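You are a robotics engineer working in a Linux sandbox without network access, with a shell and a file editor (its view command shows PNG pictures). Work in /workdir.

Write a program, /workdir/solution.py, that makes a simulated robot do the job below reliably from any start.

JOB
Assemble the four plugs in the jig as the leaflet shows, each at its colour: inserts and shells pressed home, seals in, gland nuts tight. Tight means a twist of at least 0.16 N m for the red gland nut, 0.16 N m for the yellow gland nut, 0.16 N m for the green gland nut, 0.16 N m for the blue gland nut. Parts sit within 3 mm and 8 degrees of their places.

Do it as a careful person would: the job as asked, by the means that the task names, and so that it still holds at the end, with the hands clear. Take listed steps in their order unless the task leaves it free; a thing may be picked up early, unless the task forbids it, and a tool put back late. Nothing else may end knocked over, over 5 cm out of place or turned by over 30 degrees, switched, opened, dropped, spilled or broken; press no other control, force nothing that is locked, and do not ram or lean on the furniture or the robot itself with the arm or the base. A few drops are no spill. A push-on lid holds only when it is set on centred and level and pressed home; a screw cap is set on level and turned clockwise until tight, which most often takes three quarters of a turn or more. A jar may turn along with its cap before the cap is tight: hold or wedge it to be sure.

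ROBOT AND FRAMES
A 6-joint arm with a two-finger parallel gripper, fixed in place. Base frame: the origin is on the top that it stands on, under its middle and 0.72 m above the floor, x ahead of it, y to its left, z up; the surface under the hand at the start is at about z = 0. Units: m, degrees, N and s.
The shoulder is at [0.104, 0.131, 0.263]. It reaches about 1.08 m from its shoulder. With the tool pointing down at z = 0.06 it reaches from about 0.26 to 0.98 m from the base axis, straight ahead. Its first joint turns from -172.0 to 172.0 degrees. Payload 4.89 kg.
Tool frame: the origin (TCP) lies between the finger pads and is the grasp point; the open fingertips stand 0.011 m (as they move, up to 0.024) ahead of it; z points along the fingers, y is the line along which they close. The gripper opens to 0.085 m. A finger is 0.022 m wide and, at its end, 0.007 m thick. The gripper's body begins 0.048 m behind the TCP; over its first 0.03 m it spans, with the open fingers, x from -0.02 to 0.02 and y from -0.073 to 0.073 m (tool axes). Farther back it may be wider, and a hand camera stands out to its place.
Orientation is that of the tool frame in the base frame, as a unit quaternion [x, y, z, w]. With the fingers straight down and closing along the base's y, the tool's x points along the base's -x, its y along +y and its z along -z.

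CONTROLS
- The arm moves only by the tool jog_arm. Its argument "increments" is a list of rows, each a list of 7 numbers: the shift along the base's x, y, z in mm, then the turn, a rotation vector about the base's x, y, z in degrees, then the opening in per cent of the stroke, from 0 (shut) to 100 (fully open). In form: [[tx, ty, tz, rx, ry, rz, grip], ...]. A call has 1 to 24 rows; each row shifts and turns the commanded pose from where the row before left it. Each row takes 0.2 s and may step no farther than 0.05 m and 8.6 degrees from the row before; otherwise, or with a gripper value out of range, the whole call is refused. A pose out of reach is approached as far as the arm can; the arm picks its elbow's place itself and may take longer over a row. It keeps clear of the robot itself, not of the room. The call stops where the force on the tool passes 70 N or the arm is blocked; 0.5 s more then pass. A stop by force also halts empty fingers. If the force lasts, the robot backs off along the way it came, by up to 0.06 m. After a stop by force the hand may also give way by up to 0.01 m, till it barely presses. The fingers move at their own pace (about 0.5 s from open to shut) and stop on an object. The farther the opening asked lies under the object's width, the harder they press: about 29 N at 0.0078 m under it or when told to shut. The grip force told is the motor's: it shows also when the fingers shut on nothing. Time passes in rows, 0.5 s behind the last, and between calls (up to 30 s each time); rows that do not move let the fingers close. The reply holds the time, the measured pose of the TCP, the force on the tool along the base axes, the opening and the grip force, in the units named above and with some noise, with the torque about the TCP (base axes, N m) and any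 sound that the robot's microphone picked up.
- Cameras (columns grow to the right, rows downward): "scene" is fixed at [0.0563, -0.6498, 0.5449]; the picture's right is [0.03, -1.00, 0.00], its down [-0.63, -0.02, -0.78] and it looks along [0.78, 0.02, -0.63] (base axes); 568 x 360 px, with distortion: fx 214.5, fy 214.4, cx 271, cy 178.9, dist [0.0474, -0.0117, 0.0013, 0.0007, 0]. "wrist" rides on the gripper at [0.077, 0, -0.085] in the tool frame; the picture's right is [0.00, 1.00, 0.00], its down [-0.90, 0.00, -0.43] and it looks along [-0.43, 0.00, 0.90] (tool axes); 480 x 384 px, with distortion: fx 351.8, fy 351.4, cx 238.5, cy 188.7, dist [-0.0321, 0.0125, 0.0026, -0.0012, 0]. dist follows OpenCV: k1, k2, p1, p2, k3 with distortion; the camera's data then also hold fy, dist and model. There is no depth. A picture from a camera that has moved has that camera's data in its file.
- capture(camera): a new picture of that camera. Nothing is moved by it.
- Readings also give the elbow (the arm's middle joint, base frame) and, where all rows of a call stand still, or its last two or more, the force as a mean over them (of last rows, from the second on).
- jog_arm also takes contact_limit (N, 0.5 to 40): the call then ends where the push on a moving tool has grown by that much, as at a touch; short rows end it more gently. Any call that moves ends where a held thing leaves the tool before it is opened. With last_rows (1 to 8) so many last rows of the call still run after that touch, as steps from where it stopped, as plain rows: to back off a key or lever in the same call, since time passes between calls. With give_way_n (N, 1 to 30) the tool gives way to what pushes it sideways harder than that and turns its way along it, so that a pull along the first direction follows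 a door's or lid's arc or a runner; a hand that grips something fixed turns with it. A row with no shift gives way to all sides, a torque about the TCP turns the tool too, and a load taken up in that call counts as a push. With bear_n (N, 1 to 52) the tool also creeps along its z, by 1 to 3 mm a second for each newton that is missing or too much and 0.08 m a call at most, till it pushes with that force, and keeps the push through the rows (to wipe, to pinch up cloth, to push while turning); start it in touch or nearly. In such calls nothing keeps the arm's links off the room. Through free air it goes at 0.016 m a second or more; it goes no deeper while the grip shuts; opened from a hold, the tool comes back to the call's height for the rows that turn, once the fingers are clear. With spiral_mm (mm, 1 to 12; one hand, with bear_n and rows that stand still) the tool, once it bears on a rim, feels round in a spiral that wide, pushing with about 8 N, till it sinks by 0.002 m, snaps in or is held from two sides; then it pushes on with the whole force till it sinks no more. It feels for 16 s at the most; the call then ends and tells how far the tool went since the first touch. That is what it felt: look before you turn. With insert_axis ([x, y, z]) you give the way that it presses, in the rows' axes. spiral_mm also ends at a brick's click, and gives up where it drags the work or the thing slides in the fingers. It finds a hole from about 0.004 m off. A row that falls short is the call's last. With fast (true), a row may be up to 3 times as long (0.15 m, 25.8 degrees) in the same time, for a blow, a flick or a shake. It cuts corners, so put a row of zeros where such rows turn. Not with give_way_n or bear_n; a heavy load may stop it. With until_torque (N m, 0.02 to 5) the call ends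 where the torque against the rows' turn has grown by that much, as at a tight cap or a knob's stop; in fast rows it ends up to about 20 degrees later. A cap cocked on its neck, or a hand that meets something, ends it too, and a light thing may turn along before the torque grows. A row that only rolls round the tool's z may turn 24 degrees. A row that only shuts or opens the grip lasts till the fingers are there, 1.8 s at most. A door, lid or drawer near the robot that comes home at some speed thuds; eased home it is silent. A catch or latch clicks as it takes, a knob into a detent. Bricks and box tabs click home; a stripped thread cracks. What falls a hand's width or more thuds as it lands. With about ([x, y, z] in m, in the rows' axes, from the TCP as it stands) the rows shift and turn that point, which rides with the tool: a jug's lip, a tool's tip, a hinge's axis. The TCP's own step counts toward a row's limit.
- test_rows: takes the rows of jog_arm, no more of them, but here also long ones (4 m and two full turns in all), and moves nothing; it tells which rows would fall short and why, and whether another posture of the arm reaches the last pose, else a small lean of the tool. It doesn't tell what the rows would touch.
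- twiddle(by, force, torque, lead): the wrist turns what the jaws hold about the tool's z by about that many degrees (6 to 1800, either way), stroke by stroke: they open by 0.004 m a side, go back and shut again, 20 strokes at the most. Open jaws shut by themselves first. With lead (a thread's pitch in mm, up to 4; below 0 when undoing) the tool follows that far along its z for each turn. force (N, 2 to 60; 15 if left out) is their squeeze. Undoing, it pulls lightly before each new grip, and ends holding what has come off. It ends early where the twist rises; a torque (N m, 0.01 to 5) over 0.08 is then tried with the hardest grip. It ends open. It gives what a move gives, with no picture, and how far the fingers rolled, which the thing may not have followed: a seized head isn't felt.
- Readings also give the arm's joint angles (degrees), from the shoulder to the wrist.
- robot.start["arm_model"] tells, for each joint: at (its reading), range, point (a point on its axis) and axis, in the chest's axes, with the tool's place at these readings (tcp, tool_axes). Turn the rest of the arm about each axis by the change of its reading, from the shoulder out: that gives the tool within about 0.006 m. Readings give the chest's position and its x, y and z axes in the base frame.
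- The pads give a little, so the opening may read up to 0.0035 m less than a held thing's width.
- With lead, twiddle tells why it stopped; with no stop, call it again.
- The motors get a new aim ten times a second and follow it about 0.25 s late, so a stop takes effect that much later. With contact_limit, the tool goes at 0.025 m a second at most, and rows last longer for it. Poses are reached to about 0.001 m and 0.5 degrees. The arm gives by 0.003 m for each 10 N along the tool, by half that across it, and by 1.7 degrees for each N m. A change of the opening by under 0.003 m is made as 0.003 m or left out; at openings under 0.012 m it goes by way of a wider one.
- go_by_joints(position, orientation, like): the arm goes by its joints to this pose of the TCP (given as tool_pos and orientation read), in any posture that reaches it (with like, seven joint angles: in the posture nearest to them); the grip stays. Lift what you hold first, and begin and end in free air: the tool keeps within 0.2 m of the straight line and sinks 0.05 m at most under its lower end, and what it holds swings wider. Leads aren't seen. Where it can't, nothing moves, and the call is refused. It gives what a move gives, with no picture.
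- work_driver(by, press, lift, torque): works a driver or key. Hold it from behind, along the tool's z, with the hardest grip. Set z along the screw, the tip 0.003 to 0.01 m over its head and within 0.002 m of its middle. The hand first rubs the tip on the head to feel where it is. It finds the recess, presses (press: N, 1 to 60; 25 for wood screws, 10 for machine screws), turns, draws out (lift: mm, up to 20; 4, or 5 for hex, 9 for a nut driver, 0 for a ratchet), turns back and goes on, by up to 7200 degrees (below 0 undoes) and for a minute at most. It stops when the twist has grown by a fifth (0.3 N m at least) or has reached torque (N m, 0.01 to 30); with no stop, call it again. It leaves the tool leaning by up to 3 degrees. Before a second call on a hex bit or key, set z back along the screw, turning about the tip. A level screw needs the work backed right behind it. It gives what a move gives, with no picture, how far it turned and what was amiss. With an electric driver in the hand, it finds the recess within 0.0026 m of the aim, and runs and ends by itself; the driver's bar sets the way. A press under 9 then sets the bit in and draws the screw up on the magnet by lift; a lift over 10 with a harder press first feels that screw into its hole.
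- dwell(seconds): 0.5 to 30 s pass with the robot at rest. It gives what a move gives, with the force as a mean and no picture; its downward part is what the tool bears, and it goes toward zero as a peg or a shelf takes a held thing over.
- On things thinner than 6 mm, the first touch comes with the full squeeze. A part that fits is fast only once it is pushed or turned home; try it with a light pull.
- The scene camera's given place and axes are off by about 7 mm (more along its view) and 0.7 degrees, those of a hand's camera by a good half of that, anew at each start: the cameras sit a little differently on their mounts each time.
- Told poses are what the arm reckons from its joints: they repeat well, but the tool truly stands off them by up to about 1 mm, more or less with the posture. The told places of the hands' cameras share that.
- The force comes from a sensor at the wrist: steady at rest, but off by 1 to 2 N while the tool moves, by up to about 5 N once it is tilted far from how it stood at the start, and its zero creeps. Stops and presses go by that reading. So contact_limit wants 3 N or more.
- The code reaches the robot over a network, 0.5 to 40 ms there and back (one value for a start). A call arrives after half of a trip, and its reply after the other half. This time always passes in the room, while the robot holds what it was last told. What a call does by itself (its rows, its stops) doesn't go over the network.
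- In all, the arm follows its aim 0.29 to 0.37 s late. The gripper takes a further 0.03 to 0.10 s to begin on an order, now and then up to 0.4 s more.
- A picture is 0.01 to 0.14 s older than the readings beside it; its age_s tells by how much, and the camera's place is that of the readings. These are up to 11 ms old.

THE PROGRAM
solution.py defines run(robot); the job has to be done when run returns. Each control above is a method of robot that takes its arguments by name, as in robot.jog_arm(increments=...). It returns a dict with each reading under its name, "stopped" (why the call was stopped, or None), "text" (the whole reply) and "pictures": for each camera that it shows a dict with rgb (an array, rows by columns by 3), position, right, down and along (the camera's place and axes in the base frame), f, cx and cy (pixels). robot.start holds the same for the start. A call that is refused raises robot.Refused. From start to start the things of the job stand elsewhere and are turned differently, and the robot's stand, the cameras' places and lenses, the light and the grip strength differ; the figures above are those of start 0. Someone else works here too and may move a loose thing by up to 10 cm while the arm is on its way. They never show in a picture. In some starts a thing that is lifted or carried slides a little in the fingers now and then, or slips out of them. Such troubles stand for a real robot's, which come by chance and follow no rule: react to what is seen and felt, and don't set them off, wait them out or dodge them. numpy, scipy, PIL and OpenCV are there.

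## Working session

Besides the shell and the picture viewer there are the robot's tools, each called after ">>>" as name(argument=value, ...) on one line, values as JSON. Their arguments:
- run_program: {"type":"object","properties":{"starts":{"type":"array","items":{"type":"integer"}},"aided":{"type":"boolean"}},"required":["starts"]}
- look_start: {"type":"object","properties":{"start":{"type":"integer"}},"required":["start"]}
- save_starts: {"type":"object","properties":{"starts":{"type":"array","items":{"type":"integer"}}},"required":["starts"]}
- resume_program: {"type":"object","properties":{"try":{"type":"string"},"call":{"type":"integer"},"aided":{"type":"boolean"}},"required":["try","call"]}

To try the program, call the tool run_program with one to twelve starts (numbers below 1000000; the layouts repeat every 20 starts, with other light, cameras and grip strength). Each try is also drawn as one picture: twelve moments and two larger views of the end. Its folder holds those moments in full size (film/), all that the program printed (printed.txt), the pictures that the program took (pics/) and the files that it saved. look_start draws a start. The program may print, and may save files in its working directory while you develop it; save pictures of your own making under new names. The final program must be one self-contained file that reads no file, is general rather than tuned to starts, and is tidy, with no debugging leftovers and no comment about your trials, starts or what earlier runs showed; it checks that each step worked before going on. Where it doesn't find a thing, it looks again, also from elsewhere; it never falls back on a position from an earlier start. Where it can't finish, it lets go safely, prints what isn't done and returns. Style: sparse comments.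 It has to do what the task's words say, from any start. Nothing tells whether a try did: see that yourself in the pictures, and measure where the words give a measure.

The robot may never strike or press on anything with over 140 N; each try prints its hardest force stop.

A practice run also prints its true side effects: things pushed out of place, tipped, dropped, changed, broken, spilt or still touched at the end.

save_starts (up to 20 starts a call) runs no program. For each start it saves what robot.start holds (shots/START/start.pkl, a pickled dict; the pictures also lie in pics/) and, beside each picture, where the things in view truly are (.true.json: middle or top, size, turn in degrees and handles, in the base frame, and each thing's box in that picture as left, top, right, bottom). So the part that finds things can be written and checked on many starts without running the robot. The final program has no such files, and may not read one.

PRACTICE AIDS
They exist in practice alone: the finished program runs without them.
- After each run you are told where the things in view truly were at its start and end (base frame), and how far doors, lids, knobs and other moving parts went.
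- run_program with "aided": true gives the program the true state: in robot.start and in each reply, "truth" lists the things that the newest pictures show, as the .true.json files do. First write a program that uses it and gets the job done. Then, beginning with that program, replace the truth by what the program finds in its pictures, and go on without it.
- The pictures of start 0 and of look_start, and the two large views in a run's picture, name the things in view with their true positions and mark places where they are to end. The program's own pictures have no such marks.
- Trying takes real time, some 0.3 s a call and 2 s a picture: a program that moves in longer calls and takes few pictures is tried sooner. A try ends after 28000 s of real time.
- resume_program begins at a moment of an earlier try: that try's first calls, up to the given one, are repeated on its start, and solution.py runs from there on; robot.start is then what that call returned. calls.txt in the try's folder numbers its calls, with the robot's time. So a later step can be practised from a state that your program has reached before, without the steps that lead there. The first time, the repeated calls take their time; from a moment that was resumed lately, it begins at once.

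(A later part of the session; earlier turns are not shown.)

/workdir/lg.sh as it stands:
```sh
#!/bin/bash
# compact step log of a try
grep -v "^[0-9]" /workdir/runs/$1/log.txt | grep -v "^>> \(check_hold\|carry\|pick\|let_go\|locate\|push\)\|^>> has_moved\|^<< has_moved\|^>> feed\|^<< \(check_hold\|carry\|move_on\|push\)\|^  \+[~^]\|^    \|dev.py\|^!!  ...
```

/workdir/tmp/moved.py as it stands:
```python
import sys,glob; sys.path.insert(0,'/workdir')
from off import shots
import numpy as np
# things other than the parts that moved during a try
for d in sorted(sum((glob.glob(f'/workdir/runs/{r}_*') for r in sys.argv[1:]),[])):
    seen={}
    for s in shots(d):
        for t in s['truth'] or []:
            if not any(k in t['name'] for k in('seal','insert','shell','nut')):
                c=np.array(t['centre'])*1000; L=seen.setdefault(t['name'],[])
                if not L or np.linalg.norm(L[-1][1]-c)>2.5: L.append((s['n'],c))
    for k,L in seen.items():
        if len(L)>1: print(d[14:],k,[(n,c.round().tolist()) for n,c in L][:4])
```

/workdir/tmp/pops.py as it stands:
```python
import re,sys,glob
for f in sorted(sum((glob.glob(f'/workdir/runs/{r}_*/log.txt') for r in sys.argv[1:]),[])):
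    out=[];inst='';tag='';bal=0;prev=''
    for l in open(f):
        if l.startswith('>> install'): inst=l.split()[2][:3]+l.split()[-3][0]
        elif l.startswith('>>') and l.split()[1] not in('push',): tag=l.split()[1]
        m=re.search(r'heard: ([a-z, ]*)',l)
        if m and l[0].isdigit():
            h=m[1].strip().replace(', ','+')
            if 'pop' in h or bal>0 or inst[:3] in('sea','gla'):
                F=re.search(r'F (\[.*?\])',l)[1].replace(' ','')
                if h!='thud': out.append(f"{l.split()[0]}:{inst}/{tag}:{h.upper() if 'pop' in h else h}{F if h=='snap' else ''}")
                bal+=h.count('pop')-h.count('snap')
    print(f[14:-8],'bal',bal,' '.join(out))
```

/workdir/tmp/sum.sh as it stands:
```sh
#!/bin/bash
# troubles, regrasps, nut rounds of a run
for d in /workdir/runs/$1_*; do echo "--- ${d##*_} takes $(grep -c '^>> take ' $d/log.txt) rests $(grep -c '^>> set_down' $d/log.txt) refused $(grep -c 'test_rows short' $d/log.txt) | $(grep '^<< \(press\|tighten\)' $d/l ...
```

```bash
cd /workdir; cat src/70_stock.py src/75_grasp.py
```

```text
# ---------------------------------------------------------------- keeping track of the parts

class Stock:
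    """Finds the loose parts, and finds them again when they are no longer where they were."""
    NEAR_SPOTS = ((-170, -90), (-370, -70), (-370, 190), (-170, 210), (170, 190), (370, 170), (370, -70), (170, -130))
    FAR_SPOTS = ((0, -230), (-280, -220), (-500, 40), (-330, 320), (-270, 60), (0, 110), (270, 40), (330, 320), (520, 100), (330, -220))

    def __init__(self, pilot):
        self.pilot, self.bench = pilot, pilot.bench
        self.parts = [Part(shape, "black" if shape is SEAL else colour) for shape in (INSERT, SHELL, SEAL, NUT) for colour in COLOURS]
        self.bench.parts = self.parts
        self.unfound = set()

    def missing(self):
        return [part for part in self.parts if part.pose is None]

    def put(self, part, pose):
        part.pose = pose
        self.bench.changed()

    def masked(self, views, keep=None):
        hulls = [part.hull() for part in self.bench.placed_parts() if part is not keep]
        return [view.without(hulls, 1) for view in views]

    def survey(self, spots, views):
        for x, y in spots:
            target = self.bench.frame.to_world([x, y, 0]) - SHOULDER * [1, 1, 0]
            target = target * max(1, 300 / np.linalg.norm(target)) + SHOULDER * [1, 1, 0]
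            view = self.pilot.look(target, 380, unlike=views[-1:])
            if view:
                views.append(view)

    def take(self, views=()):
        """Looks over the bench for the parts that have no place."""
        views = list(views)
        self.survey(self.NEAR_SPOTS, views)
        self.bench.find_furnishings(views)
        self.forget_gone(views)
        for spots in ((), self.FAR_SPOTS):
            if self.missing():
                self.survey(spots, views)
                for colour, spot in self.identify(views)[:8]:
                    if any(part.colour == colour for part in self.missing()) and self.is_free(spot):
                        close = []
                        for slant_wanted in (22, 42, 32):
                            close += filter(None, [self.pilot.look(spot, 220, slant_wanted, unlike=close)])
                        self.identify(close, spot)
        self.unfound = set(self.missing())

    def is_free(self, point):
        return all(np.linalg.norm(part.centre - point) > 0.5 * part.shape.radius + 6 for part in self.bench.placed_parts())

    def identify(self, views, near=None):
        """Gives poses to the missing parts that the views show; returns the spots that stay unexplained."""
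        centre, half = ((0, 30), (600, 380)) if near is None else (self.bench.frame.to_local(near), (48, 48))
        cells = self.bench.frame.to_world(np.array([level_grid(centre, half, 4, z) for z in (9, 21, 35, 47)]))
        spots = []
        for colour, points in sightings(views, {part.colour for part in self.missing()}, cells).items():
            spots += [(colour, point) for point in points[self.bench.in_the_open(points)][:30]]
        doubtful = []
        for upright_only in (True, False):
            others, options, doubtful = self.masked(views), [], []
            for colour, spot in spots:
                for shape in {part.shape for part in self.missing() if part.colour == colour} if self.is_free(spot) else ():
                    options.append((*recognise(shape, colour, spot, others, upright_only), shape, colour, spot))
            for quality, pose, shape, colour, spot in sorted(options, key=first, reverse=True):
                wanted = [part for part in self.missing() if (part.shape, part.colour) == (shape, colour)]
                if wanted and quality > (0.72 if upright_only or near is None else LIKELY) and self.is_free(pose.p):
                    self.put(wanted[0], pose)
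                elif wanted and not any(other is spot for _, other in doubtful):
                    doubtful.append((colour, spot))
        return doubtful

    def is_gone(self, part, views):
        """Whether the views show something else where the part should be."""
        spots = part.pose.to_world(np.r_[RADIALS[::3], 0.5 * RADIALS[::3]] * 0.8 * part.shape.width / 2 + part.shape.middle)
        shares = [view.at(view.shade(part.colour), spots).mean() for view in views if view.at(view.clear, spots).min() > 0.99]
        return len(shares) >= 2 and max(shares) < 0.25

    def forget_gone(self, views, keep=None):
        for part in self.bench.placed_parts():
            if part.station is None and part is not keep and self.is_gone(part, self.masked(views, part)):
                self.put(part, None)

    def has_moved(self, part, view):
        return likeness(part.shape, part.colour, part.pose, self.masked([view], part)) < 0.45

    def locate(self, part):
        """Takes close looks at a part till its pose is sure."""
        views, quality = [], 0
        for slant_wanted in (22, 35, 45, 30):
            views += filter(None, [self.pilot.look(part.centre, 190, slant_wanted, unlike=views)])
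            if len(views) < 2:
                continue
            quality, pose = recognise(part.shape, part.colour, part.centre, self.masked(views, part))
            if quality > SURE - 0.03 * len(views) + 0.03 or self.is_gone(part, views):
                break
        if quality < LIKELY:
            self.put(part, None)
            raise Trouble(f"the {part} is not where it was")
        self.put(part, pose)
        self.forget_gone(views, part)


# ---------------------------------------------------------------- choosing grasps

# Where the pads take a part: (height on its axis, width there, offset across the pad, depth behind the fingertip, cost).
HOLDS = {
    INSERT: [(7.5, 31, 0, 4.2, 0), (8, 31, 7, 3, 0.6), (8, 31, -7, 3, 0.6), (-0.6, 37, 0, 6, 0.8), (-0.6, 37, 5, 4.5, 1.1), (-0.6, 37, -5, 4.5, 1.1)],
    SHELL: [(-7, 37.4, 0, 6, 0), (-2, 37.4, 0, 6, 0.2)],
    SEAL: [(4.5, 13, 0, 3, 0), (0, 13, 0, 4, 0.1), (1, 13, 6, 3.5, 0.4), (1, 13, -6, 3.5, 0.4), (5, 13, 7.5, 2.5, 1), (5, 13, -7.5, 2.5, 1)],
    NUT: [(0, 27.8, 0, 6, 0), (2, 27.8, 0, 4, 0.2), (0, 27.8, 6, 5, 0.5), (0, 27.8, -6, 5, 0.5)]}
RESTING_TILTS = {INSERT: (48, 142), SHELL: (0, 90), SEAL: (0, 90), NUT: (0, 90)}
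HOME_HEIGHT = {INSERT: 3.0, SHELL: 26.5, SEAL: 49.5, NUT: 50.7}
# How far above its home a part may be let go.
RISES = {INSERT: (1, 5, 9), SHELL: (0,), SEAL: (0, 3), NUT: (6.3,)}
FINGER_PLAY = 6.0
REGRASP_COST = 6.0


class Grasps:
    """Tool poses in a part's frame, closing across its axis."""

    def __init__(self, shape, pose):
        up = pose.R[2]
        phase = bearing(up) if slant(up) > 20 else 0.0
        spin, lean, index = grid(phase + np.arange(0, 360, 15), np.arange(-170, 181, 10), range(len(HOLDS[shape]))).T
        height, width, across, depth, cost = np.array(HOLDS[shape], float)[index.astype(int)].T
        R = rot_z(spin) @ rot_y(lean) @ TOOL_DOWN
        contact = np.c_[across, 0 * across, fingertip(width) - depth]
        p = height[:, None] * UP - (R @ contact[..., None])[..., 0]
        keep = np.ones(len(R), bool)
        if shape is INSERT:
            corners = (grid([-11, 11], [0], [0, -30]) + fingertip(31) * UP) @ R.transpose(0, 2, 1) + p[:, None]
            keep = (width > 31) | (corners[..., 2].min(1) > 2.4)
        self.R, self.p, self.width, self.contact = R[keep], p[keep], width[keep], contact[keep]
        self.plain = ((lean == 0) & (index == 0))[keep]
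        self.cost = cost[keep] + 0.3 * ~self.plain


class Planner:
    """Plans how a part gets to its station, by way of rests on the bench where one grasp will not do."""

    def __init__(self, bench, part, station):
        self.bench, self.part = bench, part
        shape = part.shape
        self.grasps = grasps = Grasps(shape, part.pose)
        homes = list(itertools.product(range(0, 360, 180 if shape is INSERT else 15), RISES[shape]))
        self.places = [station @ Pose(rot_z(spin), (HOME_HEIGHT[shape] + rise) * UP) for spin, rise in homes]
        self.values = np.array([0.1 * (rise - RISES[shape][0]) for _, rise in homes])
        self.homes = len(homes)
        self.pick_costs = self.costs([part.pose], grasps.R, grasps.p, grasps.width)[0] + grasps.cost
        usable = grasps.plain | (shape is INSERT)
        self.put_costs = np.full((self.homes, len(usable)), np.inf)
        self.put_costs[:, usable] = self.costs(self.places, grasps.R[usable], grasps.p[usable], grasps.width[usable])
        if self.totals().min() > REGRASP_COST:
            self.add_rests()

    def costs(self, places, R, p, widths):
        """How awkward each grasp is at each place; infinite where the hand does not fit."""
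        place_R, place_p = stack(places)
        tool_R, tool_p = place_R[:, None] @ R, p @ place_R.transpose(0, 2, 1) + place_p[:, None]
        tilt, incline = slant(-tool_R[..., 2]), np.abs(90 - slant(tool_R[..., 1]))
        costs = np.full(tilt.shape, np.inf)
        for width in np.unique(widths):
            chosen = np.argwhere((tilt < 72) & (incline < 26) & (widths == width))
            for i, j in (batch.T for batch in np.array_split(chosen, len(chosen) // 1500 + 1) if len(batch)):
                room = self.bench.room(tool_R[i, j], tool_p[i, j], hand_points(width + FINGER_PLAY), self.part)
                posture = Posture(tool_R[i, j], tool_p[i, j])
                cost = 2.5 * ramp(room, 7, 1) + (tilt[i, j] / 38) ** 2 + incline[i, j] / 10 + 2 * posture.strain + ramp(np.abs(posture.roll), 155, 170)
                costs[i, j] = np.where(room > 1, cost, np.inf)
        return costs

    def totals(self):
        return self.pick_costs + (self.put_costs + self.values[:, None]).min(0)

    def add_rests(self):
        if len(self.places) > self.homes:
            return
        shape, grasps, spot = self.part.shape, self.grasps, self.bench.work_spot(self.part)
        rests, extras = [], []
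        for tilt in RESTING_TILTS[shape]:
            rolls = {0: [0], 48: [90, 270], 142: [90, 270]}.get(tilt, range(0, 360, 30))
            for heading, roll, drop in itertools.product(range(0, 360, 30), rolls, (0, 2, 4) if tilt == 0 else (0,)):
                R = rot_z(heading) @ rot_y(tilt) @ rot_z(roll)
                rests.append(Pose(R, spot + (drop - (shape.hull @ R.T)[:, 2].min()) * UP))
                extras.append(0.6 * drop + 3 * sum(R[:, 2] @ earlier.axis > 0.9 for earlier in self.part.rests))
        costs = self.costs(rests, grasps.R, grasps.p, grasps.width)
        onward = finish = (self.put_costs + self.values[:, None]).min(0)
        for _ in range(3):
            values = REGRASP_COST + np.array(extras) + (costs + grasps.cost + onward).min(1)
            onward = np.minimum(finish, (costs + values[:, None]).min(0))
        self.places += rests
        self.values, self.put_costs = np.r_[self.values, values], np.r_[self.put_costs, costs]

    def picks(self, hand):
        """Grasps in the order of merit, each unlike those before it: (tool pose, width, contact point)."""
        grasps = self.grasps
        R, p = self.part.pose.R @ grasps.R, self.part.pose.to_world(grasps.p)
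        fresh = np.ones(len(R), bool)
        for attempt in range(14):
            if attempt == 6 or not np.isfinite(self.totals()[fresh]).any():
                self.add_rests()
            totals = np.where(fresh, self.totals() + effort(hand, R, p) / 12, np.inf)
            best = totals.argmin()
            if np.isfinite(totals[best]):
                fresh &= (R * R[best]).sum((1, 2)) < 1 + 2 * np.cos(np.radians(24))
                yield Pose(R[best], p[best]), grasps.width[best], grasps.contact[best]

    def puts(self, hand, in_hand, width):
        """Places for the part as it now sits in the hand, best first: (pose, whether it is the station)."""
        grasp = in_hand.inverse()
        tried = set()
        for _ in range(2):
            costs = self.costs(self.places, grasp.R[None], grasp.p[None], np.array([width]))[:, 0] + self.values
            costs += effort(hand, *stack([place @ grasp for place in self.places])) / 8
            if self.part.shape is not INSERT and slant(-grasp.axis) > 6:
                costs[:self.homes] = np.inf
            for best in [i for i in np.argsort(costs) if i not in tried and np.isfinite(costs[i])][:6]:
                tried.add(best)
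                yield self.places[best], best < self.homes
            self.add_rests()
```

```bash
cd /workdir; cat src/80_handling.py
```

```text
# ---------------------------------------------------------------- handling one part

STIFFNESS = 2.7
SAFE_HEIGHT = 55.0
FULL_SQUEEZE = 9.0
# Above its place on the plug: where a part begins to enter, and how far short of it it may stop.
ENTRY = {INSERT: 19.0, SHELL: 22.0, SEAL: 7.5, NUT: 18.3}
SLACK = {INSERT: 4.0, SHELL: 4.0, SEAL: 2.5, NUT: 3.0}
SEARCH = np.r_[[np.zeros(3)], 1.5 * RADIALS[::6], 2.5 * RADIALS[3::6]]


class Handler:
    """Picks a part up, carries it, and sets it down or fits it."""

    def __init__(self, stock):
        self.stock, self.pilot = stock, stock.pilot
        self.arm, self.bench = stock.pilot.arm, stock.bench
        self.width, self.contact = 0.0, np.zeros(3)
        self.full_grip = 30.0

    def way_out(self, tool, part, gap, height):
        """The pose above a grasp from which the hand comes in and to which it takes the part; None if there is no room."""
        lowest = tool.to_world(hand_points(gap))[:, 2].min()
        points = np.r_[hand_points(gap), tool.to_local(part.hull()[::4] + 3 * UP)]
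        upward = unit(UP - tool.R[:, 1] * tool.R[2, 1])
        for way in (upward, unit(upward - tool.axis), -tool.axis):
            above = tool.shifted(way * max(height - lowest, 25) / way[2])
            R, p = stack(straight(tool, above, 6))
            if self.bench.room(R, p, hand_points(gap), part).min() > 1 and from_plate(points @ tool.R.T + p[:, None]).min() > 2:
                return above
        return None

    def opening_for(self, tool, part, width):
        room = self.bench.room(tool.R, tool.p, hand_points(width + FINGER_PLAY), part)
        return width + FINGER_PLAY + 2 * np.clip(room - 3, 0, 3)

    def reach(self, part, planner):
        """Brings the open hand over a part; returns the grasp, or None if there is no room for one."""
        arm, pilot = self.arm, self.pilot
        for tool, self.width, self.contact in planner.picks(arm.aim):
            gap = self.opening_for(tool, part, self.width)
            above = self.way_out(tool, part, gap, max(SAFE_HEIGHT, part.hull()[:, 2].max() + 10))
            if above and pilot.go(above, gap) and arm.can_follow(straight(above, tool, 10)):
                return tool
        return None

    def nudge(self, part):
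        """Pushes or rolls a part that cannot be gripped towards free room."""
        arm, hull, options = self.arm, part.hull(), []
        middle, low = part.pose.to_world(part.shape.middle) * [1, 1, 0], hull[:, 2].min()
        body = np.c_[hull[::3, :2], np.maximum(hull[::3, 2], low + 5)]
        for way, spin, rolling in itertools.product(RADIALS, (0, 90, 180, 270), (False, True)):
            if rolling and (abs(way @ part.pose.axis) > 0.4 or abs(part.pose.axis[2]) > 0.5):
                continue
            behind = ((middle - hull) @ way).max() + 14
            tip = middle + hull[:, 2].max() * UP if rolling else middle - behind * way + (low + 5) * UP
            start = Pose(rot_z(bearing(way) + spin) @ TOOL_DOWN, tip + fingertip(0) * UP)
            room = self.bench.room(*stack([start.shifted(way * t) for t in (0, 15, 30, 45)]), hand_points(0), part).min()
            ahead = self.bench.clearance(body + way * np.array([8, 20, 35])[:, None, None], part).min()
            gain = self.bench.clearance(middle + way * (20 if rolling else 35) + np.outer([low + 5, 45, 80], UP), part).clip(0, 60).mean()
            if room > 1 and ahead > -0.7:
                options.append((gain + min(room, 6) - effort(arm.aim, start.R, start.p), start, way, rolling))
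        for _, start, way, rolling in sorted(options, key=first, reverse=True)[:8]:
            above = start.shifted(max(115 - start.p[2], 25) * UP)
            if self.pilot.go(above, 0.0) and arm.can_follow([start, start.shifted(45 * way)]):
                arm.line(start.shifted(-3 * rolling * UP), 10, contact_limit=4)
                arm.line(arm.aim.shifted((26 if rolling else 42) * way - 0.5 * rolling * UP), 5, contact_limit=10)
                arm.lift(above.p[2] - arm.aim.p[2], 15)
                self.stock.put(part, part.pose.shifted((15 if rolling else 36) * way))
                return

    def pick(self, part, tool):
        arm, pilot = self.arm, self.pilot
        above, gap = arm.aim, arm.asked_gap
        if not arm.line(tool, 10, contact_limit=6):
            arm.line(above, 15)
            raise Trouble(f"the fingers met something on the way to the {part}")
        arm.set_gap(self.width - FULL_SQUEEZE)
        if not self.is_holding():
            arm.set_gap(gap)
            arm.line(above, 15)
            raise Trouble(f"the fingers did not close on the {part}")
        if part.shape is not SEAL:
            self.full_grip = arm.reply["grasp_force"]
        in_hand = arm.pose.inverse() @ part.pose
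        square = from_rotvec(np.degrees(np.cross(in_hand.axis, unit(in_hand.axis * [1, 0, 1]))))
        pilot.held, pilot.in_hand = part, Pose(square @ in_hand.R, (self.contact + square @ (in_hand.p - self.contact)) * [1, 0, 1])
        self.stock.put(part, None)
        if not arm.line(above, 12):
            raise Trouble(f"could not lift the {part}")

    def is_holding(self):
        return self.width - 3 < self.arm.gap < self.width + 2 and self.arm.reply["grasp_force"] > 8

    def check_hold(self):
        """Looks at the part in the fingers; tells how far it has slid."""
        part, before = self.pilot.held, self.pilot.in_hand
        if not self.is_holding():
            raise Trouble(f"the {part} slipped out")
        view = self.arm.picture(mask_fingers=False)
        tool, shape = view.tool, part.shape

        def fitted(pose, freedom):
            pose = fit_edges(shape, pose, [view], freedom, tool.R, 1.0)
            if shape is INSERT:
                pose = fit_edges(shape, pose, [view], [0, 0, 0, 0, 0, 4], pose.R, 1.0, shape.solids[1:])
            return likeness(shape, part.colour, pose, [view]), pose

        results = [fitted(tool @ before, [0.3, 0.15, 0.5, 0, 0.5, 0])]
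        if results[0][0] < SURE or np.linalg.norm(tool.to_local(results[0][1].p) - before.p) > 0.8:
            # One picture cannot tell the depth of so small a thing as the seal, so that is only followed along the fingers.
            play = float(shape is not SEAL)
            shifts = grid(np.arange(-6, 7) * play, [0], np.arange(-8, 11)) @ tool.R.T
            for swing_by in np.unique(np.array([0, -8, 8, -16, 16, -26, 26]) * play):
                R = rot_y(swing_by)
                pose = tool @ Pose(R @ before.R, self.contact + R @ (before.p - self.contact))
                quality, pose = fitted(slide(shape, part.colour, pose, [view], shifts), [2 * play, 0.15, 3, 0, 5 * play, 0])
                results.append((quality - 0.03, pose))
        quality, pose = max(results, key=first)
        self.debug = (view, pose, [round(r[0], 2) for r in results])
        if quality < (0.3 if shape is SEAL else 0.45):
            raise Trouble(f"cannot tell how the {part} sits in the fingers")
        self.pilot.in_hand = tool.inverse() @ pose
        return np.abs(self.pilot.in_hand.to_world(shape.hull) - before.to_world(shape.hull)).max()

    def carry(self, planner):
        """Brings the part over its next place; returns that place and whether it is the station."""
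        arm, pilot, part = self.arm, self.pilot, self.pilot.held
        self.check_hold()
        for _ in range(4):
            for place, is_home in planner.puts(arm.aim, pilot.in_hand, self.width):
                tool = self.tool_for(place)
                drop = place.to_world(part.shape.hull)[:, 2].min()
                above = tool.shifted((ENTRY[part.shape] + 12 if is_home else SAFE_HEIGHT - drop) * UP)
                if pilot.go(above) and arm.can_follow(straight(above, tool, 10)):
                    break
            else:
                raise Trouble(f"found no place for the {part}")
            if self.check_hold() < 2:
                return place, is_home
        raise Trouble(f"the {part} keeps sliding in the fingers")

    def tool_for(self, place):
        """The tool's pose that puts the held part there; nearly upright counts as upright."""
        tool = place @ self.pilot.in_hand.inverse()
        if slant(-tool.axis) < 1.5:
            R = rot_z(bearing(tool.R[:, 1]) - 90) @ TOOL_DOWN
            tool = Pose(R, place.p - R @ self.pilot.in_hand.p)
        return tool

    def let_go(self, lift):
        arm, pilot, part = self.arm, self.pilot, self.pilot.held
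        pose = arm.pose @ pilot.in_hand
        arm.set_gap(self.opening_for(arm.aim, part, self.width))
        pilot.held = None
        self.stock.put(part, pose)
        arm.line(arm.aim.shifted(lift * unit(UP - arm.aim.R[:, 1] * arm.aim.R[2, 1])), 15)

    def set_down(self, place):
        arm = self.arm
        tool = self.tool_for(place)
        if arm.line(tool.shifted(12 * UP), 10, contact_limit=6):
            arm.line(tool.shifted(-3 * UP), 2, contact_limit=3)
        self.let_go(SAFE_HEIGHT)

    def put_away(self):
        """Sets the held part down on a free spot, however it sits in the fingers."""
        arm, pilot = self.arm, self.pilot
        spot, points = self.bench.work_spot(pilot.held), pilot.outline(arm.gap)
        for R in [arm.aim.R, *(rot_z(np.arange(0, 360, 90)) @ TOOL_DOWN)]:
            lowest = (points @ R.T)[:, 2].min()
            if pilot.go(Pose(R, spot - R @ pilot.in_hand.p * [1, 1, 0] + (30 - lowest) * UP)):
                break
        arm.lift(-5 - arm.aim.to_world(points)[:, 2].min(), 10, contact_limit=4)
        self.let_go(SAFE_HEIGHT)

    def give_way(self, rest, push, pivot=None):
        """One step towards bearing down with this force and none sideways; with a pivot, none about that either."""
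        arm = self.arm
        aim, load = arm.aim, arm.load - rest
        side = np.linalg.norm(load[:2])
        down = np.clip((push - load[2]) / STIFFNESS, -2, 2.2 * ramp(side - 0.3 * load[2], 5, 1.5))
        aim = aim.shifted(np.r_[unit(load[:2]) * min(side / 4, 0.6) * ramp(side, 0.5, 1), -down])
        if pivot is not None:
            twist = load[3] - np.cross(pivot - aim.p, load[:3])[2] / 1000
            R = rot_z(0.6 * np.sign(twist) * ramp(abs(twist), 0.025, 0.08))
            aim = Pose(R @ aim.R, pivot + R @ (aim.p - pivot))
        return arm.follow([aim])

    def push(self, rest, force):
        """Presses straight down till a snap is heard, the force is reached or the fingers slide; then eases off."""
        arm = self.arm
        start, height, snaps = arm.aim, arm.pose.p[2], arm.snaps
        for _ in range(14):
            if (arm.snaps > snaps and not arm.popped) or (arm.load - rest)[2] > force or arm.pose.p[2] < height - 4:
                break
            self.give_way(rest, force + 2)
        arm.follow([Pose(start.R, np.r_[start.p[:2], arm.aim.p[2] + max((arm.load - rest)[2] - 1, 0) / STIFFNESS])] * 2)

    def feed(self, rest, floor):
        """Works the held part down till it stalls; tells whether that is at this height of the tool."""
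        arm, shape = self.arm, self.pilot.held.shape
        lowest, stalled = arm.pose.p[2], 0
        while self.is_holding() and lowest > floor - 1.5 and stalled < (2 if lowest < floor + SLACK[shape] else 8):
            self.give_way(rest, 4 if shape is NUT else 7, (arm.aim @ self.pilot.in_hand).p if shape is INSERT else None)
            lowest, stalled = (arm.pose.p[2], 0) if arm.pose.p[2] < lowest - 0.3 else (lowest, stalled + 1)
        return lowest < floor + SLACK[shape]

    def fit(self, place):
        """Lowers the held part onto its plug, and pushes it home where the grasp allows."""
        arm, part = self.arm, self.pilot.held
        shape, tool = part.shape, self.tool_for(place)
        foot = self.pilot.in_hand.to_world(-shape.half_height * UP)
        entry = ENTRY[shape] - (place.p[2] - self.bench.jig.p[2] - HOME_HEIGHT[shape])
        for offset in SEARCH:
            arm.line(tool.shifted(offset + (entry + 9) * UP), 10)
            for height in (6.5, 4.5, 3):
                arm.steer(foot, tool.to_world(foot) + offset + (entry + height) * UP)
            rest = arm.load
            arm.lift(-entry - 3, 3, contact_limit=4)
            if self.feed(rest, tool.p[2]) or not self.is_holding():
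                break
            arm.lift(tool.p[2] + entry + 3 - arm.pose.p[2], 4)
        else:
            arm.lift(10)
            raise Trouble(f"the {part} does not go in")
        if self.is_holding():
            firm = shape is SHELL or (shape is INSERT and slant(-tool.axis) < 25 and self.width < INSERT.width - 2)
            self.push(rest, 26 if firm else 0)

    def press(self, part, force):
        """Presses on a part with the shut fingertips; tells how far its top then stands above its place."""
        arm = self.arm
        spins = bearing(self.bench.jig.R[:, 0]) + np.arange(0, 360, 180 if part.shape is INSERT else 30)
        R = rot_z(spins) @ TOOL_DOWN
        touch = part.centre + (part.shape.half_height + fingertip(0)) * UP
        if not any(self.pilot.go(Pose(R[i], touch + 25 * UP), 0.0) for i in np.argsort(effort(arm.aim, R, touch))):
            raise Trouble(f"found no way to press the {part}")
        arm.set_gap(0.0)
        rest, above = arm.load, arm.aim
        if not arm.lift(-30, 3, contact_limit=4):
            self.push(rest, force if arm.pose.p[2] < touch[2] + 10 else 8)
        height = arm.pose.p[2] - touch[2] + 0.8
        arm.line(above, 15)
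        return height


# ---------------------------------------------------------------- screwing a nut on

PITCH, STROKE = 2.0, 165.0
NUT_GAP, RUNNING_GRIP = 38.0, 19.0
SEATED, TIGHT, WANTED_TWIST = 0.1, 0.19, 0.28


class Wrench:
    """Turns a nut that sits on its plug, in strokes of the last joint."""

    def __init__(self, handler, nut):
        self.handler, self.arm, self.nut = handler, handler.arm, nut
        self.rest = self.arm.load
        self.axis = nut.centre[:2]

    def come_in(self):
        arm = self.arm
        p = self.nut.centre + (fingertip(NUT.width) - 5) * UP
        if not self.handler.pilot.go(Pose(rolled(-UP, p, -STROKE), p + 28 * UP), NUT_GAP):
            raise Trouble(f"found no way to the {self.nut}")
        if not arm.lift(-28, 10, contact_limit=5):
            raise Trouble(f"the fingers met something on the way to the {self.nut}")

    def grip(self, force):
        self.arm.set_gap(NUT.width - 7.8 * min(force / self.handler.full_grip, 1.1))
        if abs(self.arm.gap - NUT.width) > 2.5:
            raise Trouble(f"the fingers did not close on the {self.nut}")

    def take_hold(self):
        arm = self.arm
        for _ in range(2):
            arm.steer(np.zeros(3), np.r_[self.axis, arm.pose.p[2]])
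        self.rest = arm.load
        self.grip(RUNNING_GRIP)

    def roll(self, degrees, pitch, **options):
        start = self.arm.aim
        angles = np.linspace(0, degrees, int(np.ceil(abs(degrees) / 20)) + 1)[1:]
        return self.arm.follow([Pose(start.R @ rot_z(angle), start.p - pitch * angle / 360 * UP) for angle in angles], **options)

    def swing_back(self, to):
        self.arm.set_gap(NUT_GAP)
        self.roll(to - self.arm.roll, 0)
        self.take_hold()

    def relax(self):
        """Eases the load on the plug, and pushes it back home if it has popped."""
        if self.arm.popped:
            self.handler.push(self.rest, 12)
        for _ in range(3):
            load = self.arm.load - self.rest
            if np.linalg.norm(load[:2]) > 2 or not -1 < load[2] < 4:
                self.handler.give_way(self.rest, 1)

    @property
    def twist(self):
        return (self.arm.load - self.rest)[3]

    def run_down(self):
        """Turns till the twist rises; tells whether it did."""
        arm = self.arm
        self.take_hold()
        for _ in range(6):
            places = []
            for _ in range(3):
                self.relax()
                places.append(arm.pose.p[:2])
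                if not self.roll(2 * STROKE / 3, PITCH, until_torque=SEATED) or self.twist > SEATED:
                    return True
            if arm.popped:
                break
            self.axis = np.mean(places, 0)
            self.swing_back(-STROKE)
        return False

    def wring(self):
        """Twists the seated nut with a firm grip; returns the twist reached."""
        if self.arm.roll > STROKE - 80:
            self.swing_back(0)
        self.relax()
        self.grip(34)
        twists = [0.0]
        while max(twists) < WANTED_TWIST and self.arm.roll < STROKE and len(twists) < 40 and sum(twist > TIGHT for twist in twists) < 8:
            self.roll(4 if max(twists) < 0.12 else 2, PITCH)
            twists.append(self.twist)
        return max(twists)

    def tighten(self):
        """Returns the twist reached."""
        self.come_in()
        twist = self.wring() if self.run_down() else 0.0
        if self.arm.popped:
            # What has popped is drawn out a little, so that it can be pressed home afresh.
            self.arm.lift(2.5, 1)
        self.arm.set_gap(NUT_GAP)
        self.arm.lift(28, 10)
        return twist
```

```bash
cd /workdir; cat src/90_job.py; cat dev.py; cat dev_main.py
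```

```text
# ---------------------------------------------------------------- the job

STEPS = (INSERT, SHELL, SEAL, NUT)


class Job:
    def __init__(self, robot):
        self.robot = robot
        self.arm = Arm(robot)
        self.pilot = self.bench = self.stock = self.handler = None
        self.stations = {}
        self.done = {colour: 0 for colour in COLOURS}

    def jig_guesses(self):
        for _ in range(2):
            scene = self.robot.capture(camera="scene")["pictures"]["scene"]
            for view in (View(scene, told_camera(scene)), None):
                for _, jig in spot_jig(view or self.arm.picture(), (250, -100), 850, 6)[:2]:
                    yield jig

    def measure_jig(self, jig):
        """Looks at the jig from all round; that also tells how the hand's camera truly sits."""
        arm = self.arm
        self.pilot = Pilot(arm, Bench(jig))
        here = jig.to_local(arm.aim.p)
        if here[1] > 40:
            arm.line(Pose(arm.aim.R, jig.to_world([0.6 * here[0], 40, here[2]])))
        view = self.pilot.look(jig.p, 330, azimuth=bearing(jig.R[:, 1]))
        found = spot_jig(view, jig.p, 300, 3) if view else []
        if not found:
            raise Trouble("the jig is not there")
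        jig = self.pilot.bench.jig = found[0][1]
        arm.bench_tint = view.bench_tint
        views, heading = [view], bearing(-arm.aim.R[:, 0]) + arm.roll
        for roll, slant_wanted in [(-135, 22), (-80, 42), (-45, 22), (45, 22), (90, 42), (135, 22)][::-1 if arm.roll > 0 else 1]:
            views += filter(None, [self.pilot.look(jig.p, 270, slant_wanted, heading - roll)])
        jig, arm.mount = calibrate(views, jig, arm.mount)
        return jig, views

    def get_ready(self):
        for guess in self.jig_guesses():
            try:
                jig, views = self.measure_jig(guess)
                break
            except Trouble as trouble:
                print(f"Looking for the jig again: {trouble}.")
        else:
            raise Trouble("the jig was not found")
        self.bench = self.pilot.bench = Bench(jig)
        self.bench.carve(views)
        self.stations = {colour: jig @ Pose(np.eye(3), [STATIONS[i], 0, 0]) for colour, i in station_colours(views, jig).items()}
        self.stock = Stock(self.pilot)
        self.handler = Handler(self.stock)
        self.stock.take(views)

    def choose(self, shape, colour):
        """The part that goes on a plug next, or is on it already."""
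        stock = self.stock
        fitting = [part for part in stock.parts if part.shape is shape and part.colour in (colour, "black") and part.station in (None, colour)]
        if set(stock.missing()) - stock.unfound or all(part.pose is None for part in fitting):
            stock.take()
        found = [part for part in fitting if part.pose is not None]
        if not found:
            raise Trouble(f"the {fitting[0]} was not found")
        return min(found, key=lambda part: (part.station is None, part.tries, np.linalg.norm(part.centre - self.stations[colour].p)))

    def move_on(self, part, colour):
        """Takes a part one stage nearer to its plug; tells whether it snapped home there."""
        handler = self.handler
        self.stock.locate(part)
        planner = Planner(self.bench, part, self.stations[colour])
        grasp = handler.reach(part, planner)
        if grasp is None:
            handler.nudge(part)
            raise Trouble(f"there was no room to take the {part}")
        if self.stock.has_moved(part, self.arm.picture()):
            raise Trouble(f"the {part} has moved")
        handler.pick(part, grasp)
        place, is_home = handler.carry(planner)
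        if not is_home:
            part.rests.append(place)
            handler.set_down(place)
            return False
        snaps = self.arm.snaps
        handler.fit(place)
        handler.let_go(ENTRY[part.shape] + 15)
        part.station = colour
        self.stock.put(part, Pose(place.R, self.stations[colour].p + HOME_HEIGHT[part.shape] * UP))
        return self.arm.snaps == snaps + 1 and not self.arm.popped and part.shape in (INSERT, SHELL)

    def feel(self, part, force, highest):
        """Presses on a part of a plug; returns how far above its place it stands."""
        height = self.handler.press(part, force)
        if not -2.5 < height < highest:
            part.station = None
            self.stock.put(part, None)
            raise Trouble(f"the {part} does not sit on its plug")
        return height

    def take_off(self, part, height):
        """Lifts a part that sits askew off its plug, for a fresh start."""
        self.stock.put(part, part.pose.shifted(height * UP))
        grasp = self.handler.reach(part, Planner(self.bench, part, self.stations[part.station]))
        if grasp is not None:
            self.handler.pick(part, grasp)
            part.station = None

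    def fasten(self, nut):
        arm, height, home, passed = self.arm, RISES[NUT][0], nut.pose, 0
        for _ in range(7):
            self.stock.put(nut, home.shifted(height * UP))
            try:
                twist = Wrench(self.handler, nut).tighten()
            except Trouble as trouble:
                twist = 0.0
                self.recover(trouble)
            self.stock.put(nut, home)
            snaps = arm.snaps
            height = self.feel(nut, 32, 11)
            passed = passed + 1 if twist > TIGHT and height < 1.4 and arm.snaps == snaps else 0
            if passed > 2 * bool(arm.popped):
                arm.popped = 0
                return
        raise Trouble(f"the {nut} does not come tight")

    def install(self, shape, colour):
        part, snapped = self.choose(shape, colour), False
        part.tries += 1
        for _ in range(5):
            if part.station is None:
                snapped = self.move_on(part, colour)
        if part.station is None:
            raise Trouble(f"could not turn the {part} upright")
        if shape is NUT:
            self.fasten(part)
        elif not snapped:
            height = self.feel(part, 12 if shape is SEAL else 32, 25)
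            if height > 1.5:
                self.take_off(part, height)
                raise Trouble(f"the {part} did not go home")
        self.done[colour] += 1

    def recover(self, trouble):
        """Gets the hand empty and into free air."""
        print(f"Trouble: {trouble}.")
        arm, pilot = self.arm, self.pilot
        for _ in range(3):
            if pilot.held and self.handler.is_holding():
                arm.lift(15, 10, contact_limit=10)
                with contextlib.suppress(Trouble):
                    self.handler.put_away()
        pilot.held = None
        arm.set_gap(min(arm.gap + 8, FULL_GAP))
        lowest = arm.aim.to_world(hand_points(arm.gap))[:, 2].min()
        arm.lift(max(110 - lowest, 1), 10, contact_limit=12)

    def assemble(self):
        self.get_ready()
        for stage, shape in enumerate(STEPS):
            for colour in list(np.repeat(COLOURS, 2)) * 4:
                if self.done[colour] == stage:
                    try:
                        self.install(shape, colour)
                    except (Trouble, self.robot.Refused) as trouble:
                        self.recover(trouble)
        self.arm.lift(60, 10, contact_limit=12)


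def run(robot):
    job = Job(robot)
    try:
        job.assemble()
    except (Trouble, robot.Refused) as trouble:
        print(f"Stopped: {trouble}.")
    for colour, count in job.done.items():
        print(f"{colour} plug:", "not done: " + ", ".join(shape.name for shape in STEPS[count:]) if count < len(STEPS) else "assembled")
"""Development wrapper: logs what the program does."""
import sys,pickle,time,traceback
import numpy as np
np.set_printoptions(precision=1,suppress=True,linewidth=170)
LOG=None
def say(*a):
    global LOG
    if LOG is None: LOG=open('log.txt','w')
    print(*a,file=LOG,flush=True)
class Spy:
    def __init__(s,robot):
        s.r=robot; s.start=robot.start; s.Refused=robot.Refused; s.last=robot.start; s.n=0; s.f=open('shots.pkl','wb'); s.tag=''; s.t0=time.time(); s.truth=robot.start.get('truth')
    def __getattr__(s,name):
        def call(**k):
            s.n+=1
            try: r=getattr(s.r,name)(**k)
            except s.Refused as e: say(s.n,name,'REFUSED',e); raise
            if name=='capture':
                s.truth=r.get('truth',s.truth)
                pickle.dump(dict(n=s.n,tag=s.tag,pictures=r['pictures'],truth=r.get('truth'),**{q:s.last[q] for q in('tool_pos','orientation','opening')}),s.f); s.f.flush()
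                say(s.n,'capture',s.tag)
            elif name=='test_rows':
                if 'would fall short' in r: say(s.n,'test_rows short:',str(r['would fall short'])[:200])
            else:
                s.last=r
                std=('time','tool_pos','orientation','force','wrist_torque','opening','grasp_force','joint angles','elbow','joints allow','chest','mean force')
                ex=' / '.join(l for l in r['text'].split('\n') if not l.startswith(std))
                say(s.n,f"t={r['time']:.0f}",name[:3],len(k.get('increments',[])),{a:b for a,b in k.items() if a not in('increments','like','position','orientation')} or '',np.array(r['tool_pos'])*1000,'F',r['force'],'T',r['wrist_torque'],'gap',round(r['opening']*1000,1),r['grasp_force'],'j6',r['joint angles'][-1],ex[:250])
            return r
        return call
def load(path):
    out=[]
    with open(path,'rb') as f:
        while True:
            try: out.append(pickle.load(f))
            except EOFError: return out
def short(x):
    import lib
    if isinstance(x,lib.Pose):
        return f"<{x.p[0]:.1f} {x.p[1]:.1f} {x.p[2]:.1f} tilt {lib.slant(x.axis):.1f} x@{lib.bearing(x.R[:,0]):.0f}>"
    if isinstance(x,(float,np.floating)): return f"{x:.2f}"
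    if isinstance(x,(lib.Part,str,bool,np.bool_,int)) or x is None: return str(x)
    if isinstance(x,lib.Shape): return x.name
    if isinstance(x,tuple): return '('+', '.join(short(y) for y in x)+')'
    return '.'
def watch(lib,spy):
    """Logs entry and exit of the main steps."""
    import cv2,os
    def wrap(owner,name,after=None):
        f=getattr(owner,name,None)
        if f is None: return
        def g(*a,**k):
            spy.tag=name; say('>>',name,*[short(x) for x in a[1:]],'call',spy.n)
            try: r=f(*a,**k)
            except lib.Trouble as e:
                say('!!',name,e)
                if name in('carry',) and 'no place' in str(e): dump(a[0])
                raise
            finally:
                if after:
                    try: after(*a)
                    except Exception as e: say('   (watch failed)',repr(e))
            if name=='reach' and r is None: dump(a[0],a[1])
            if r is not None and short(r)!='.': say('<<',name,short(r))
            return r
        setattr(owner,name,g)
    def dump(h,part=None):
        b=h.bench; P=lambda p:p and (p.R,p.p)
        pickle.dump(dict(jig=P(b.jig),block=P(b.block),carved=b.carved.astype('f2'),parts=[(P(p.pose),p.station) for p in b.parts],part=b.parts.index(part or h.pilot.held),aim=P(h.arm.aim),in_hand=P(h.pilot.in_hand),width=h.width),open(f'state_{spy.n}.pkl','wb')); say('== dumped',spy.n)
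    def truth_of(part,pose):
        key={'gland nut':'nut'}.get(part.shape.name,part.shape.name)
        ts=[t for t in spy.truth or [] if t['name'].endswith(key) and (key=='seal' or t['name'].startswith(part.colour))]
        if not ts or pose is None: return ''
        t=min(ts,key=lambda t:np.linalg.norm(np.array(t['centre'])*1000-pose.p))
        return f"err {pose.p-np.array(t['centre'])*1000} true tilt {t['tilt']}"+(f" dyaw {lib.wrap(lib.bearing(pose.R[:,0])-t['yaw'],180):.1f}" if key=='insert' and t['tilt']<10 else '')
    def ready(j): P=lambda p:(p.R,p.p); pickle.dump(dict(jig=P(j.bench.jig),mount=P(j.arm.mount),told=P(j.arm.told_mount)),open('meta2.pkl','wb')); say('== leaflet',j.bench.frame.to_local(j.bench.leaflet.p),j.bench.leaflet_half)
    wrap(lib.Job,'get_ready',ready)
    def located(s,part): say('== located',part,short(part.pose),truth_of(part,part.pose))
    def held(s):
        v,pose,q=s.debug; part=s.pilot.held; h=s.pilot.in_hand
        say('== in hand',h.p,f'lean {np.degrees(np.arctan2(h.axis[0],-h.axis[2])):.1f}',[float(x) for x in q],truth_of(part,pose))
        im=np.ascontiguousarray(np.clip(v.rgb[:,:,::-1]*1.2,0,255).astype(np.uint8))
        for p in v.project(pose.to_world(part.shape.edges(pose.to_local(v.camera.p))[0])): cv2.circle(im,(int(p[0]*16),int(p[1]*16)),10,(255,255,255),-1,cv2.LINE_AA,4)
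        cv2.imwrite(f'hold_{spy.n:04d}.jpg',im)
    def taken(s,*a):
        for p in s.parts:
            if p.pose is None or lib.slant(p.pose.axis)>10: say('== stock',p,short(p.pose))
    wrap(lib.Stock,'locate',located); wrap(lib.Stock,'take',taken); wrap(lib.Handler,'check_hold',held)
    def moved(s,part,view): say('== hover',part,round(float(lib.likeness(part.shape,part.colour,part.pose,s.masked([view],part))),2),truth_of(part,part.pose))
    wrap(lib.Stock,'has_moved',moved)
    for n in('reach','nudge','pick','carry','set_down','fit','feed','press','let_go','push','put_away'): wrap(lib.Handler,n)
    for n in('tighten','run_down','wring'): wrap(lib.Wrench,n)
    for n in('move_on','recover','install','fasten','take_off'): wrap(lib.Job,n)
import sys; sys.path.insert(0,'/workdir')
import lib
from lib import *
from dev import *
def run(robot):
    t0=time.time(); spy=Spy(robot); watch(lib,spy)
    lib.print=lambda *a:(say('PRINT',*a),'not done' in str(a) and print(*a))
    try: lib.run(spy)
    except Exception: say(traceback.format_exc()); print(traceback.format_exc()[-600:])
    say('real',time.time()-t0,'cpu',time.process_time()); print('real',round(time.time()-t0),'cpu',round(time.process_time()),'calls',spy.n)
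```

```bash
cd /workdir; tmp/sum.sh 020; python3 tmp/moved.py 020; python3 tmp/pops.py 020
```

```text
--- start1 takes 32 rests 6 refused 0 | p0.48 p0.48 p0.58 
 1 the blue insert does not go in.; 32 no way between two poses.; 1 PRINT red plug: not done: gland nut; 1 PRINT yellow plug: not done: gland nut; 1 PRINT green plug: not done: gland nut; 1 PRINT blue plug: not done: seal, gland nut;
--- start10 takes 1 rests 1 refused 0 | p0.43 p0.63 p0.73 p0.53 t0.29 p0.33 t0.32 p0.23 t0.29 p0.33 t0.28 p0.03 

--- start12 takes 4 rests 40 refused 6 | p0.77 p0.57 p0.17 p0.77 t0.31 p0.67 t0.34 p0.17 
 1 the held thing left the tool; the commanded pose is now the; 1 the yellow insert does not go in.; 1 the green insert is not where it was.; 1 the held thing left the tool; the commanded pose is now the; 2 the yellow insert does not go in.; 1 the yellow insert keeps sliding in the fingers.; 2 the yellow insert does not go in.; 8 could not turn the blue gland nut upright.; 1 PRINT yellow plug: not done: insert, shell, seal, gland nut; 1 PRINT blue plug: not done: gland nut;
--- start13 takes 1 rests 2 refused 0 | p-0.22 p-0.32 p-0.12 p-0.32 t0.00 p4.78 t0.00 p3.48 t0.00 p1.78 t0.00 p0.68 t0.28 p-0.42 t0.29 p-0.72 t0.00 p4.88 t0.00 p3.88 t0.00 p2.58 t0.00 p0.98 t0.34 p-1.02 t0.00 p4.98 t0.00 p4.08 t0.00 p2.78 t0.00 p1.38 t0.00 p0.08 t0.31 p-0.72 
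 1 found no place for the yellow shell.;
--- start14 takes 1 rests 3 refused 0 | p0.97 p0.67 p0.57 p0.87 t0.34 p0.77 t0.30 p0.27 t0.00 p4.57 t0.00 p3.27 t0.00 p2.47 t0.29 p0.27 t0.35 p0.17 

--- start15 takes 1 rests 5 refused 0 | p0.59 p0.79 p0.59 p0.59 t0.00 p5.89 t0.00 p5.09 t0.00 p3.99 t0.00 p2.59 t0.00 p1.39 t0.31 p0.19 t0.32 p0.59 t0.34 p0.29 t0.29 p0.39 

--- start16 takes 2 rests 4 refused 0 | p-0.18 p0.12 p0.42 p0.02 t0.42 p0.02 t0.33 p0.22 t0.30 p0.02 t0.34 p-0.28 
 1 the held thing left the tool; the commanded pose is now the; 7 found no place for the red gland nut.;
--- start17 takes 2 rests 3 refused 0 | p0.48 p0.38 p0.48 p0.48 t0.00 p5.68 t0.00 p4.18 t0.00 p2.78 t0.00 p2.78 t0.00 p1.48 t0.40 p-0.22 t0.31 p0.28 t0.26 p0.18 t0.22 p-0.12 t0.37 p-0.22 
 1 the fingers did not close on the yellow gland nut.; 1 the yellow gland nut is not where it was.;
--- start18 takes 1 rests 4 refused 0 | p0.46 p0.46 p0.46 p0.46 t0.00 p5.76 t0.00 p4.86 t0.00 p4.16 t0.00 p4.16 t0.00 p3.06 t0.00 p2.76 t0.00 p2.16 t0.28 p-0.04 t0.29 p0.36 t0.44 p0.06 t0.28 p0.16 
 1 the red gland nut does not come tight.;
--- start19 takes 1 rests 5 refused 3 | p0.33 p0.43 p0.23 p0.53 t0.00 p5.63 t0.00 p4.13 t0.00 p2.93 t0.00 p2.03 t0.32 p-0.37 t0.30 p0.23 t0.31 p0.03 t0.00 p2.73 t0.00 p1.73 t0.29 p-0.27 

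--- start8 takes 2 rests 5 refused 3 | p-0.24 p-0.14 p-0.34 p-0.04 t0.00 p4.76 t0.00 p3.16 t0.00 p2.56 t0.00 p1.76 t0.33 p-0.44 t0.00 p5.16 t0.00 p4.16 t0.00 p2.46 t0.00 p1.26 t0.35 p-0.94 t0.31 p-0.34 t0.00 p5.16 t0.00 p4.06 t0.00 p2.46 t0.00 p1.26 t0.00 p0.36 t0.29 p-1.04 
 1 the red insert is not where it was.; 3 there was no room to take the red insert.; 1 found no place for the red insert.;
020_start1 bal 0 
020_start10 bal 0 579:glar/wring:POP 580:glar/wring:snap[0.1,-0.6,2.8]
020_start12 bal 0 
020_start13 bal 0 582:glar/feed:POP 729:glar/press:snap[-0.3,2.4,18.6] 737:glar/run_down:POP 749:glar/run_down:snap[0.1,0.2,0.4] 882:glag/fit:POP 1040:glag/press:snap[-0.2,2.0,15.6] 1115:glab/run_down:POP 1321:glab/press:snap[0.7,1.2,14.8]
020_start14 bal 0 655:glay/feed:POP 656:glay/let_go:snap[-0.9,0.0,-0.1] 744:glag/run_down:POP 745:glag/run_down:POP+SNAP 844:glag/press:snap[-0.7,1.5,15.9] 907:glab/feed:POP+POP 908:glab/feed:snap[0.4,-0.2,2.0] 910:glab/let_go:snap[0.3,-0.6,-0.5]
020_start15 bal 0 679:glar/run_down:POP 858:glar/press:snap[-2.3,1.0,18.2] 1085:glab/feed:POP 1086:glab/feed:snap[0.2,1.5,5.2]
020_start16 bal 0 1041:glar/fit:POP 1042:glar/feed:snap[-1.8,-0.5,3.8]
020_start17 bal 0 582:glar/run_down:POP 754:glar/press:snap[-1.8,0.9,16.6] 1084:glay/wring:POP 1109:glay/press:snap[-2.0,1.2,15.3]
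020_start18 bal 0 622:glar/feed:POP 656:glar/press:POP 657:glar/press:snap[-1.9,4.0,25.5] 869:glar/press:snap[-1.7,2.8,20.7]
020_start19 bal 0 639:glar/run_down:POP 770:glar/press:snap[-1.2,2.3,19.0] 1008:glab/feed:POP 1009:glab/feed:POP 1010:glab/feed:snap[-0.8,1.5,5.3] 1012:glab/let_go:snap[-0.5,0.6,1.0] 1026:glab/run_down:POP 1097:glab/press:snap[-1.5,1.1,15.7]
020_start8 bal 0 825:glar/fit:POP 972:glar/press:snap[-0.3,1.8,17.9] 1050:glay/run_down:POP 1189:glay/press:snap[0.0,2.6,16.5] 1331:glab/fit:POP+POP 1332:glab/feed:snap[-2.7,0.8,3.5] 1543:glab/press:snap[-1.4,2.8,19.0]
```

```bash
cd /workdir; ./lg.sh 020_start1 170 | tail -60
```

```text
>> take call 819
!! take no way between two poses
== stock seal None
!! install no way between two poses
>> recover . call 819
PRINT Trouble: no way between two poses.
>> install gland nut green call 821
>> take call 821
!! take no way between two poses
== stock seal None
!! install no way between two poses
>> recover . call 821
PRINT Trouble: no way between two poses.
>> install gland nut red call 823
>> take call 823
!! take no way between two poses
== stock seal None
!! install no way between two poses
>> recover . call 823
PRINT Trouble: no way between two poses.
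>> install gland nut red call 825
>> take call 825
!! take no way between two poses
== stock seal None
!! install no way between two poses
>> recover . call 825
PRINT Trouble: no way between two poses.
>> install gland nut yellow call 827
>> take call 827
!! take no way between two poses
== stock seal None
!! install no way between two poses
>> recover . call 827
PRINT Trouble: no way between two poses.
>> install gland nut yellow call 829
>> take call 829
!! take no way between two poses
== stock seal None
!! install no way between two poses
>> recover . call 829
PRINT Trouble: no way between two poses.
>> install gland nut green call 831
>> take call 831
!! take no way between two poses
== stock seal None
!! install no way between two poses
>> recover . call 831
PRINT Trouble: no way between two poses.
>> install gland nut green call 833
>> take call 833
!! take no way between two poses
== stock seal None
!! install no way between two poses
>> recover . call 833
PRINT Trouble: no way between two poses.
PRINT red plug: not done: gland nut
PRINT yellow plug: not done: gland nut
PRINT green plug: not done: gland nut
PRINT blue plug: not done: seal, gland nut
real 1080.8320627212524 cpu 160.299744221
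```

```bash
cd /workdir; ./lg.sh 020_start1 170 | grep -n "no way between" | head -2; ./lg.sh 020_start1 170 | grep -B40 -m1 "no way between"; grep -n -m1 -B14 "no way between" runs/020_start1/log.txt | cut -c1-200
```

```text
199:!! carry no way between two poses
200:!! install no way between two poses
<< press 0.48
>> install seal yellow call 652
>> move_on seal yellow call 652
== located seal <258.1 -249.7 8.8 tilt 0.1 x@-0> err [ 0.1  0.3 -0.2] true tilt 0
>> reach seal . call 659
<< reach <257.1 -253.2 34.2 tilt 169.9 x@-105>
== hover seal 0.85 err [ 0.1  0.3 -0.2] true tilt 0
== in hand [ 1.4  0.  26.3] lean -10.0 [0.63..] err [-0.  -0.4 -0.8] true tilt 1
== in hand [ 1.3  0.1 26.2] lean -10.0 [0.62..] err [ 0.6 -0.2 -0.4] true tilt 1
>> set_down <580.5 -50.6 8.6 tilt 0.0 x@0> call 671
>> move_on seal yellow call 675
== located seal <580.3 -50.6 8.5 tilt 0.7 x@0> err [ 0.3  0.4 -0.5] true tilt 0
>> reach seal . call 682
<< reach <580.1 -50.5 34.2 tilt 179.3 x@150>
== hover seal 0.87 err [ 0.3  0.4 -0.5] true tilt 0
== in hand [-0.4 -0.  25.4] lean 0.0 [0.57..] err [ 0.4 -0.6 -1.4] true tilt 0
== in hand [-0.4 -0.1 25.5] lean 0.1 [0.57..] err [-0.3 -0.  -1.1] true tilt 1
>> fit <516.9 -210.4 75.6 tilt 0.0 x@-45> call 694
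<< feed True
>> press seal 12 call 705
<< press 0.48
>> install seal green call 714
>> move_on seal green call 714
== located seal <192.8 -506.9 8.6 tilt 0.3 x@-0> err [-0.2  0.1 -0.4] true tilt 0
>> reach seal . call 721
<< reach <192.8 -506.8 34.3 tilt 179.7 x@60>
== hover seal 0.83 err [-0.2  0.1 -0.4] true tilt 0
== in hand [-0.5 -0.  26. ] lean 0.0 [0.56..] err [ 0.  -0.8 -1.4] true tilt 0
== in hand [-0.5  0.  26.1] lean 0.1 [0.59..] err [ 0.   0.1 -1.1] true tilt 0
>> fit <442.9 -210.1 75.6 tilt 0.0 x@105> call 733
<< feed True
>> press seal 12 call 744
<< press 0.58
>> install seal blue call 753
>> move_on seal blue call 753
== located seal <282.0 -570.7 8.7 tilt 3.5 x@0> err [ 0.   0.3 -0.3] true tilt 0
>> reach seal . call 760
<< reach <271.7 -564.6 30.9 tilt 146.5 x@150>
== hover seal 0.81 err [ 0.   0.3 -0.3] true tilt 0
== in hand [ 2.1 -0.  24.8] lean -29.9 [0.44..] err [-0.2 -0.9 -1.2] true tilt 0
!! carry no way between two poses
1074-<< reach <271.7 -564.6 30.9 tilt 146.5 x@150>
1075-764 capture reach
1076->> has_moved seal . call 764
1077-== hover seal 0.81 err [ 0.   0.3 -0.3] true tilt 0
1078-<< has_moved False
1079->> pick seal <271.7 -564.6 30.9 tilt 146.5 x@150> call 764
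1080-765 t=846 jog 6 {'contact_limit': 6} [ 272.1 -564.3   30.8] F [0.2, 0.7, -0.9] T [-0.09, -0.06, -0.04] gap 25.1 0.0 j6 -60.0 
1081-766 t=847 jog 2  [ 272.  -564.3   30.7] F [0.4, 0.4, -1.0] T [-0.06, -0.05, -0.03] gap 12.7 29.1 j6 -60.0 
1082-767 t=848 jog 5  [ 271.6 -563.8   80.6] F [0.6, 0.2, -1.8] T [-0.08, -0.09, -0.06] gap 12.7 28.8 j6 -60.0 
1083->> carry . call 767
1084->> check_hold call 767
1085-768 capture check_hold
1086-== in hand [ 2.1 -0.  24.8] lean -29.9 [0.44, 0.4] err [-0.2 -0.9 -1.2] true tilt 0
1087-<< check_hold 0.18
1088:!! carry no way between two poses
```

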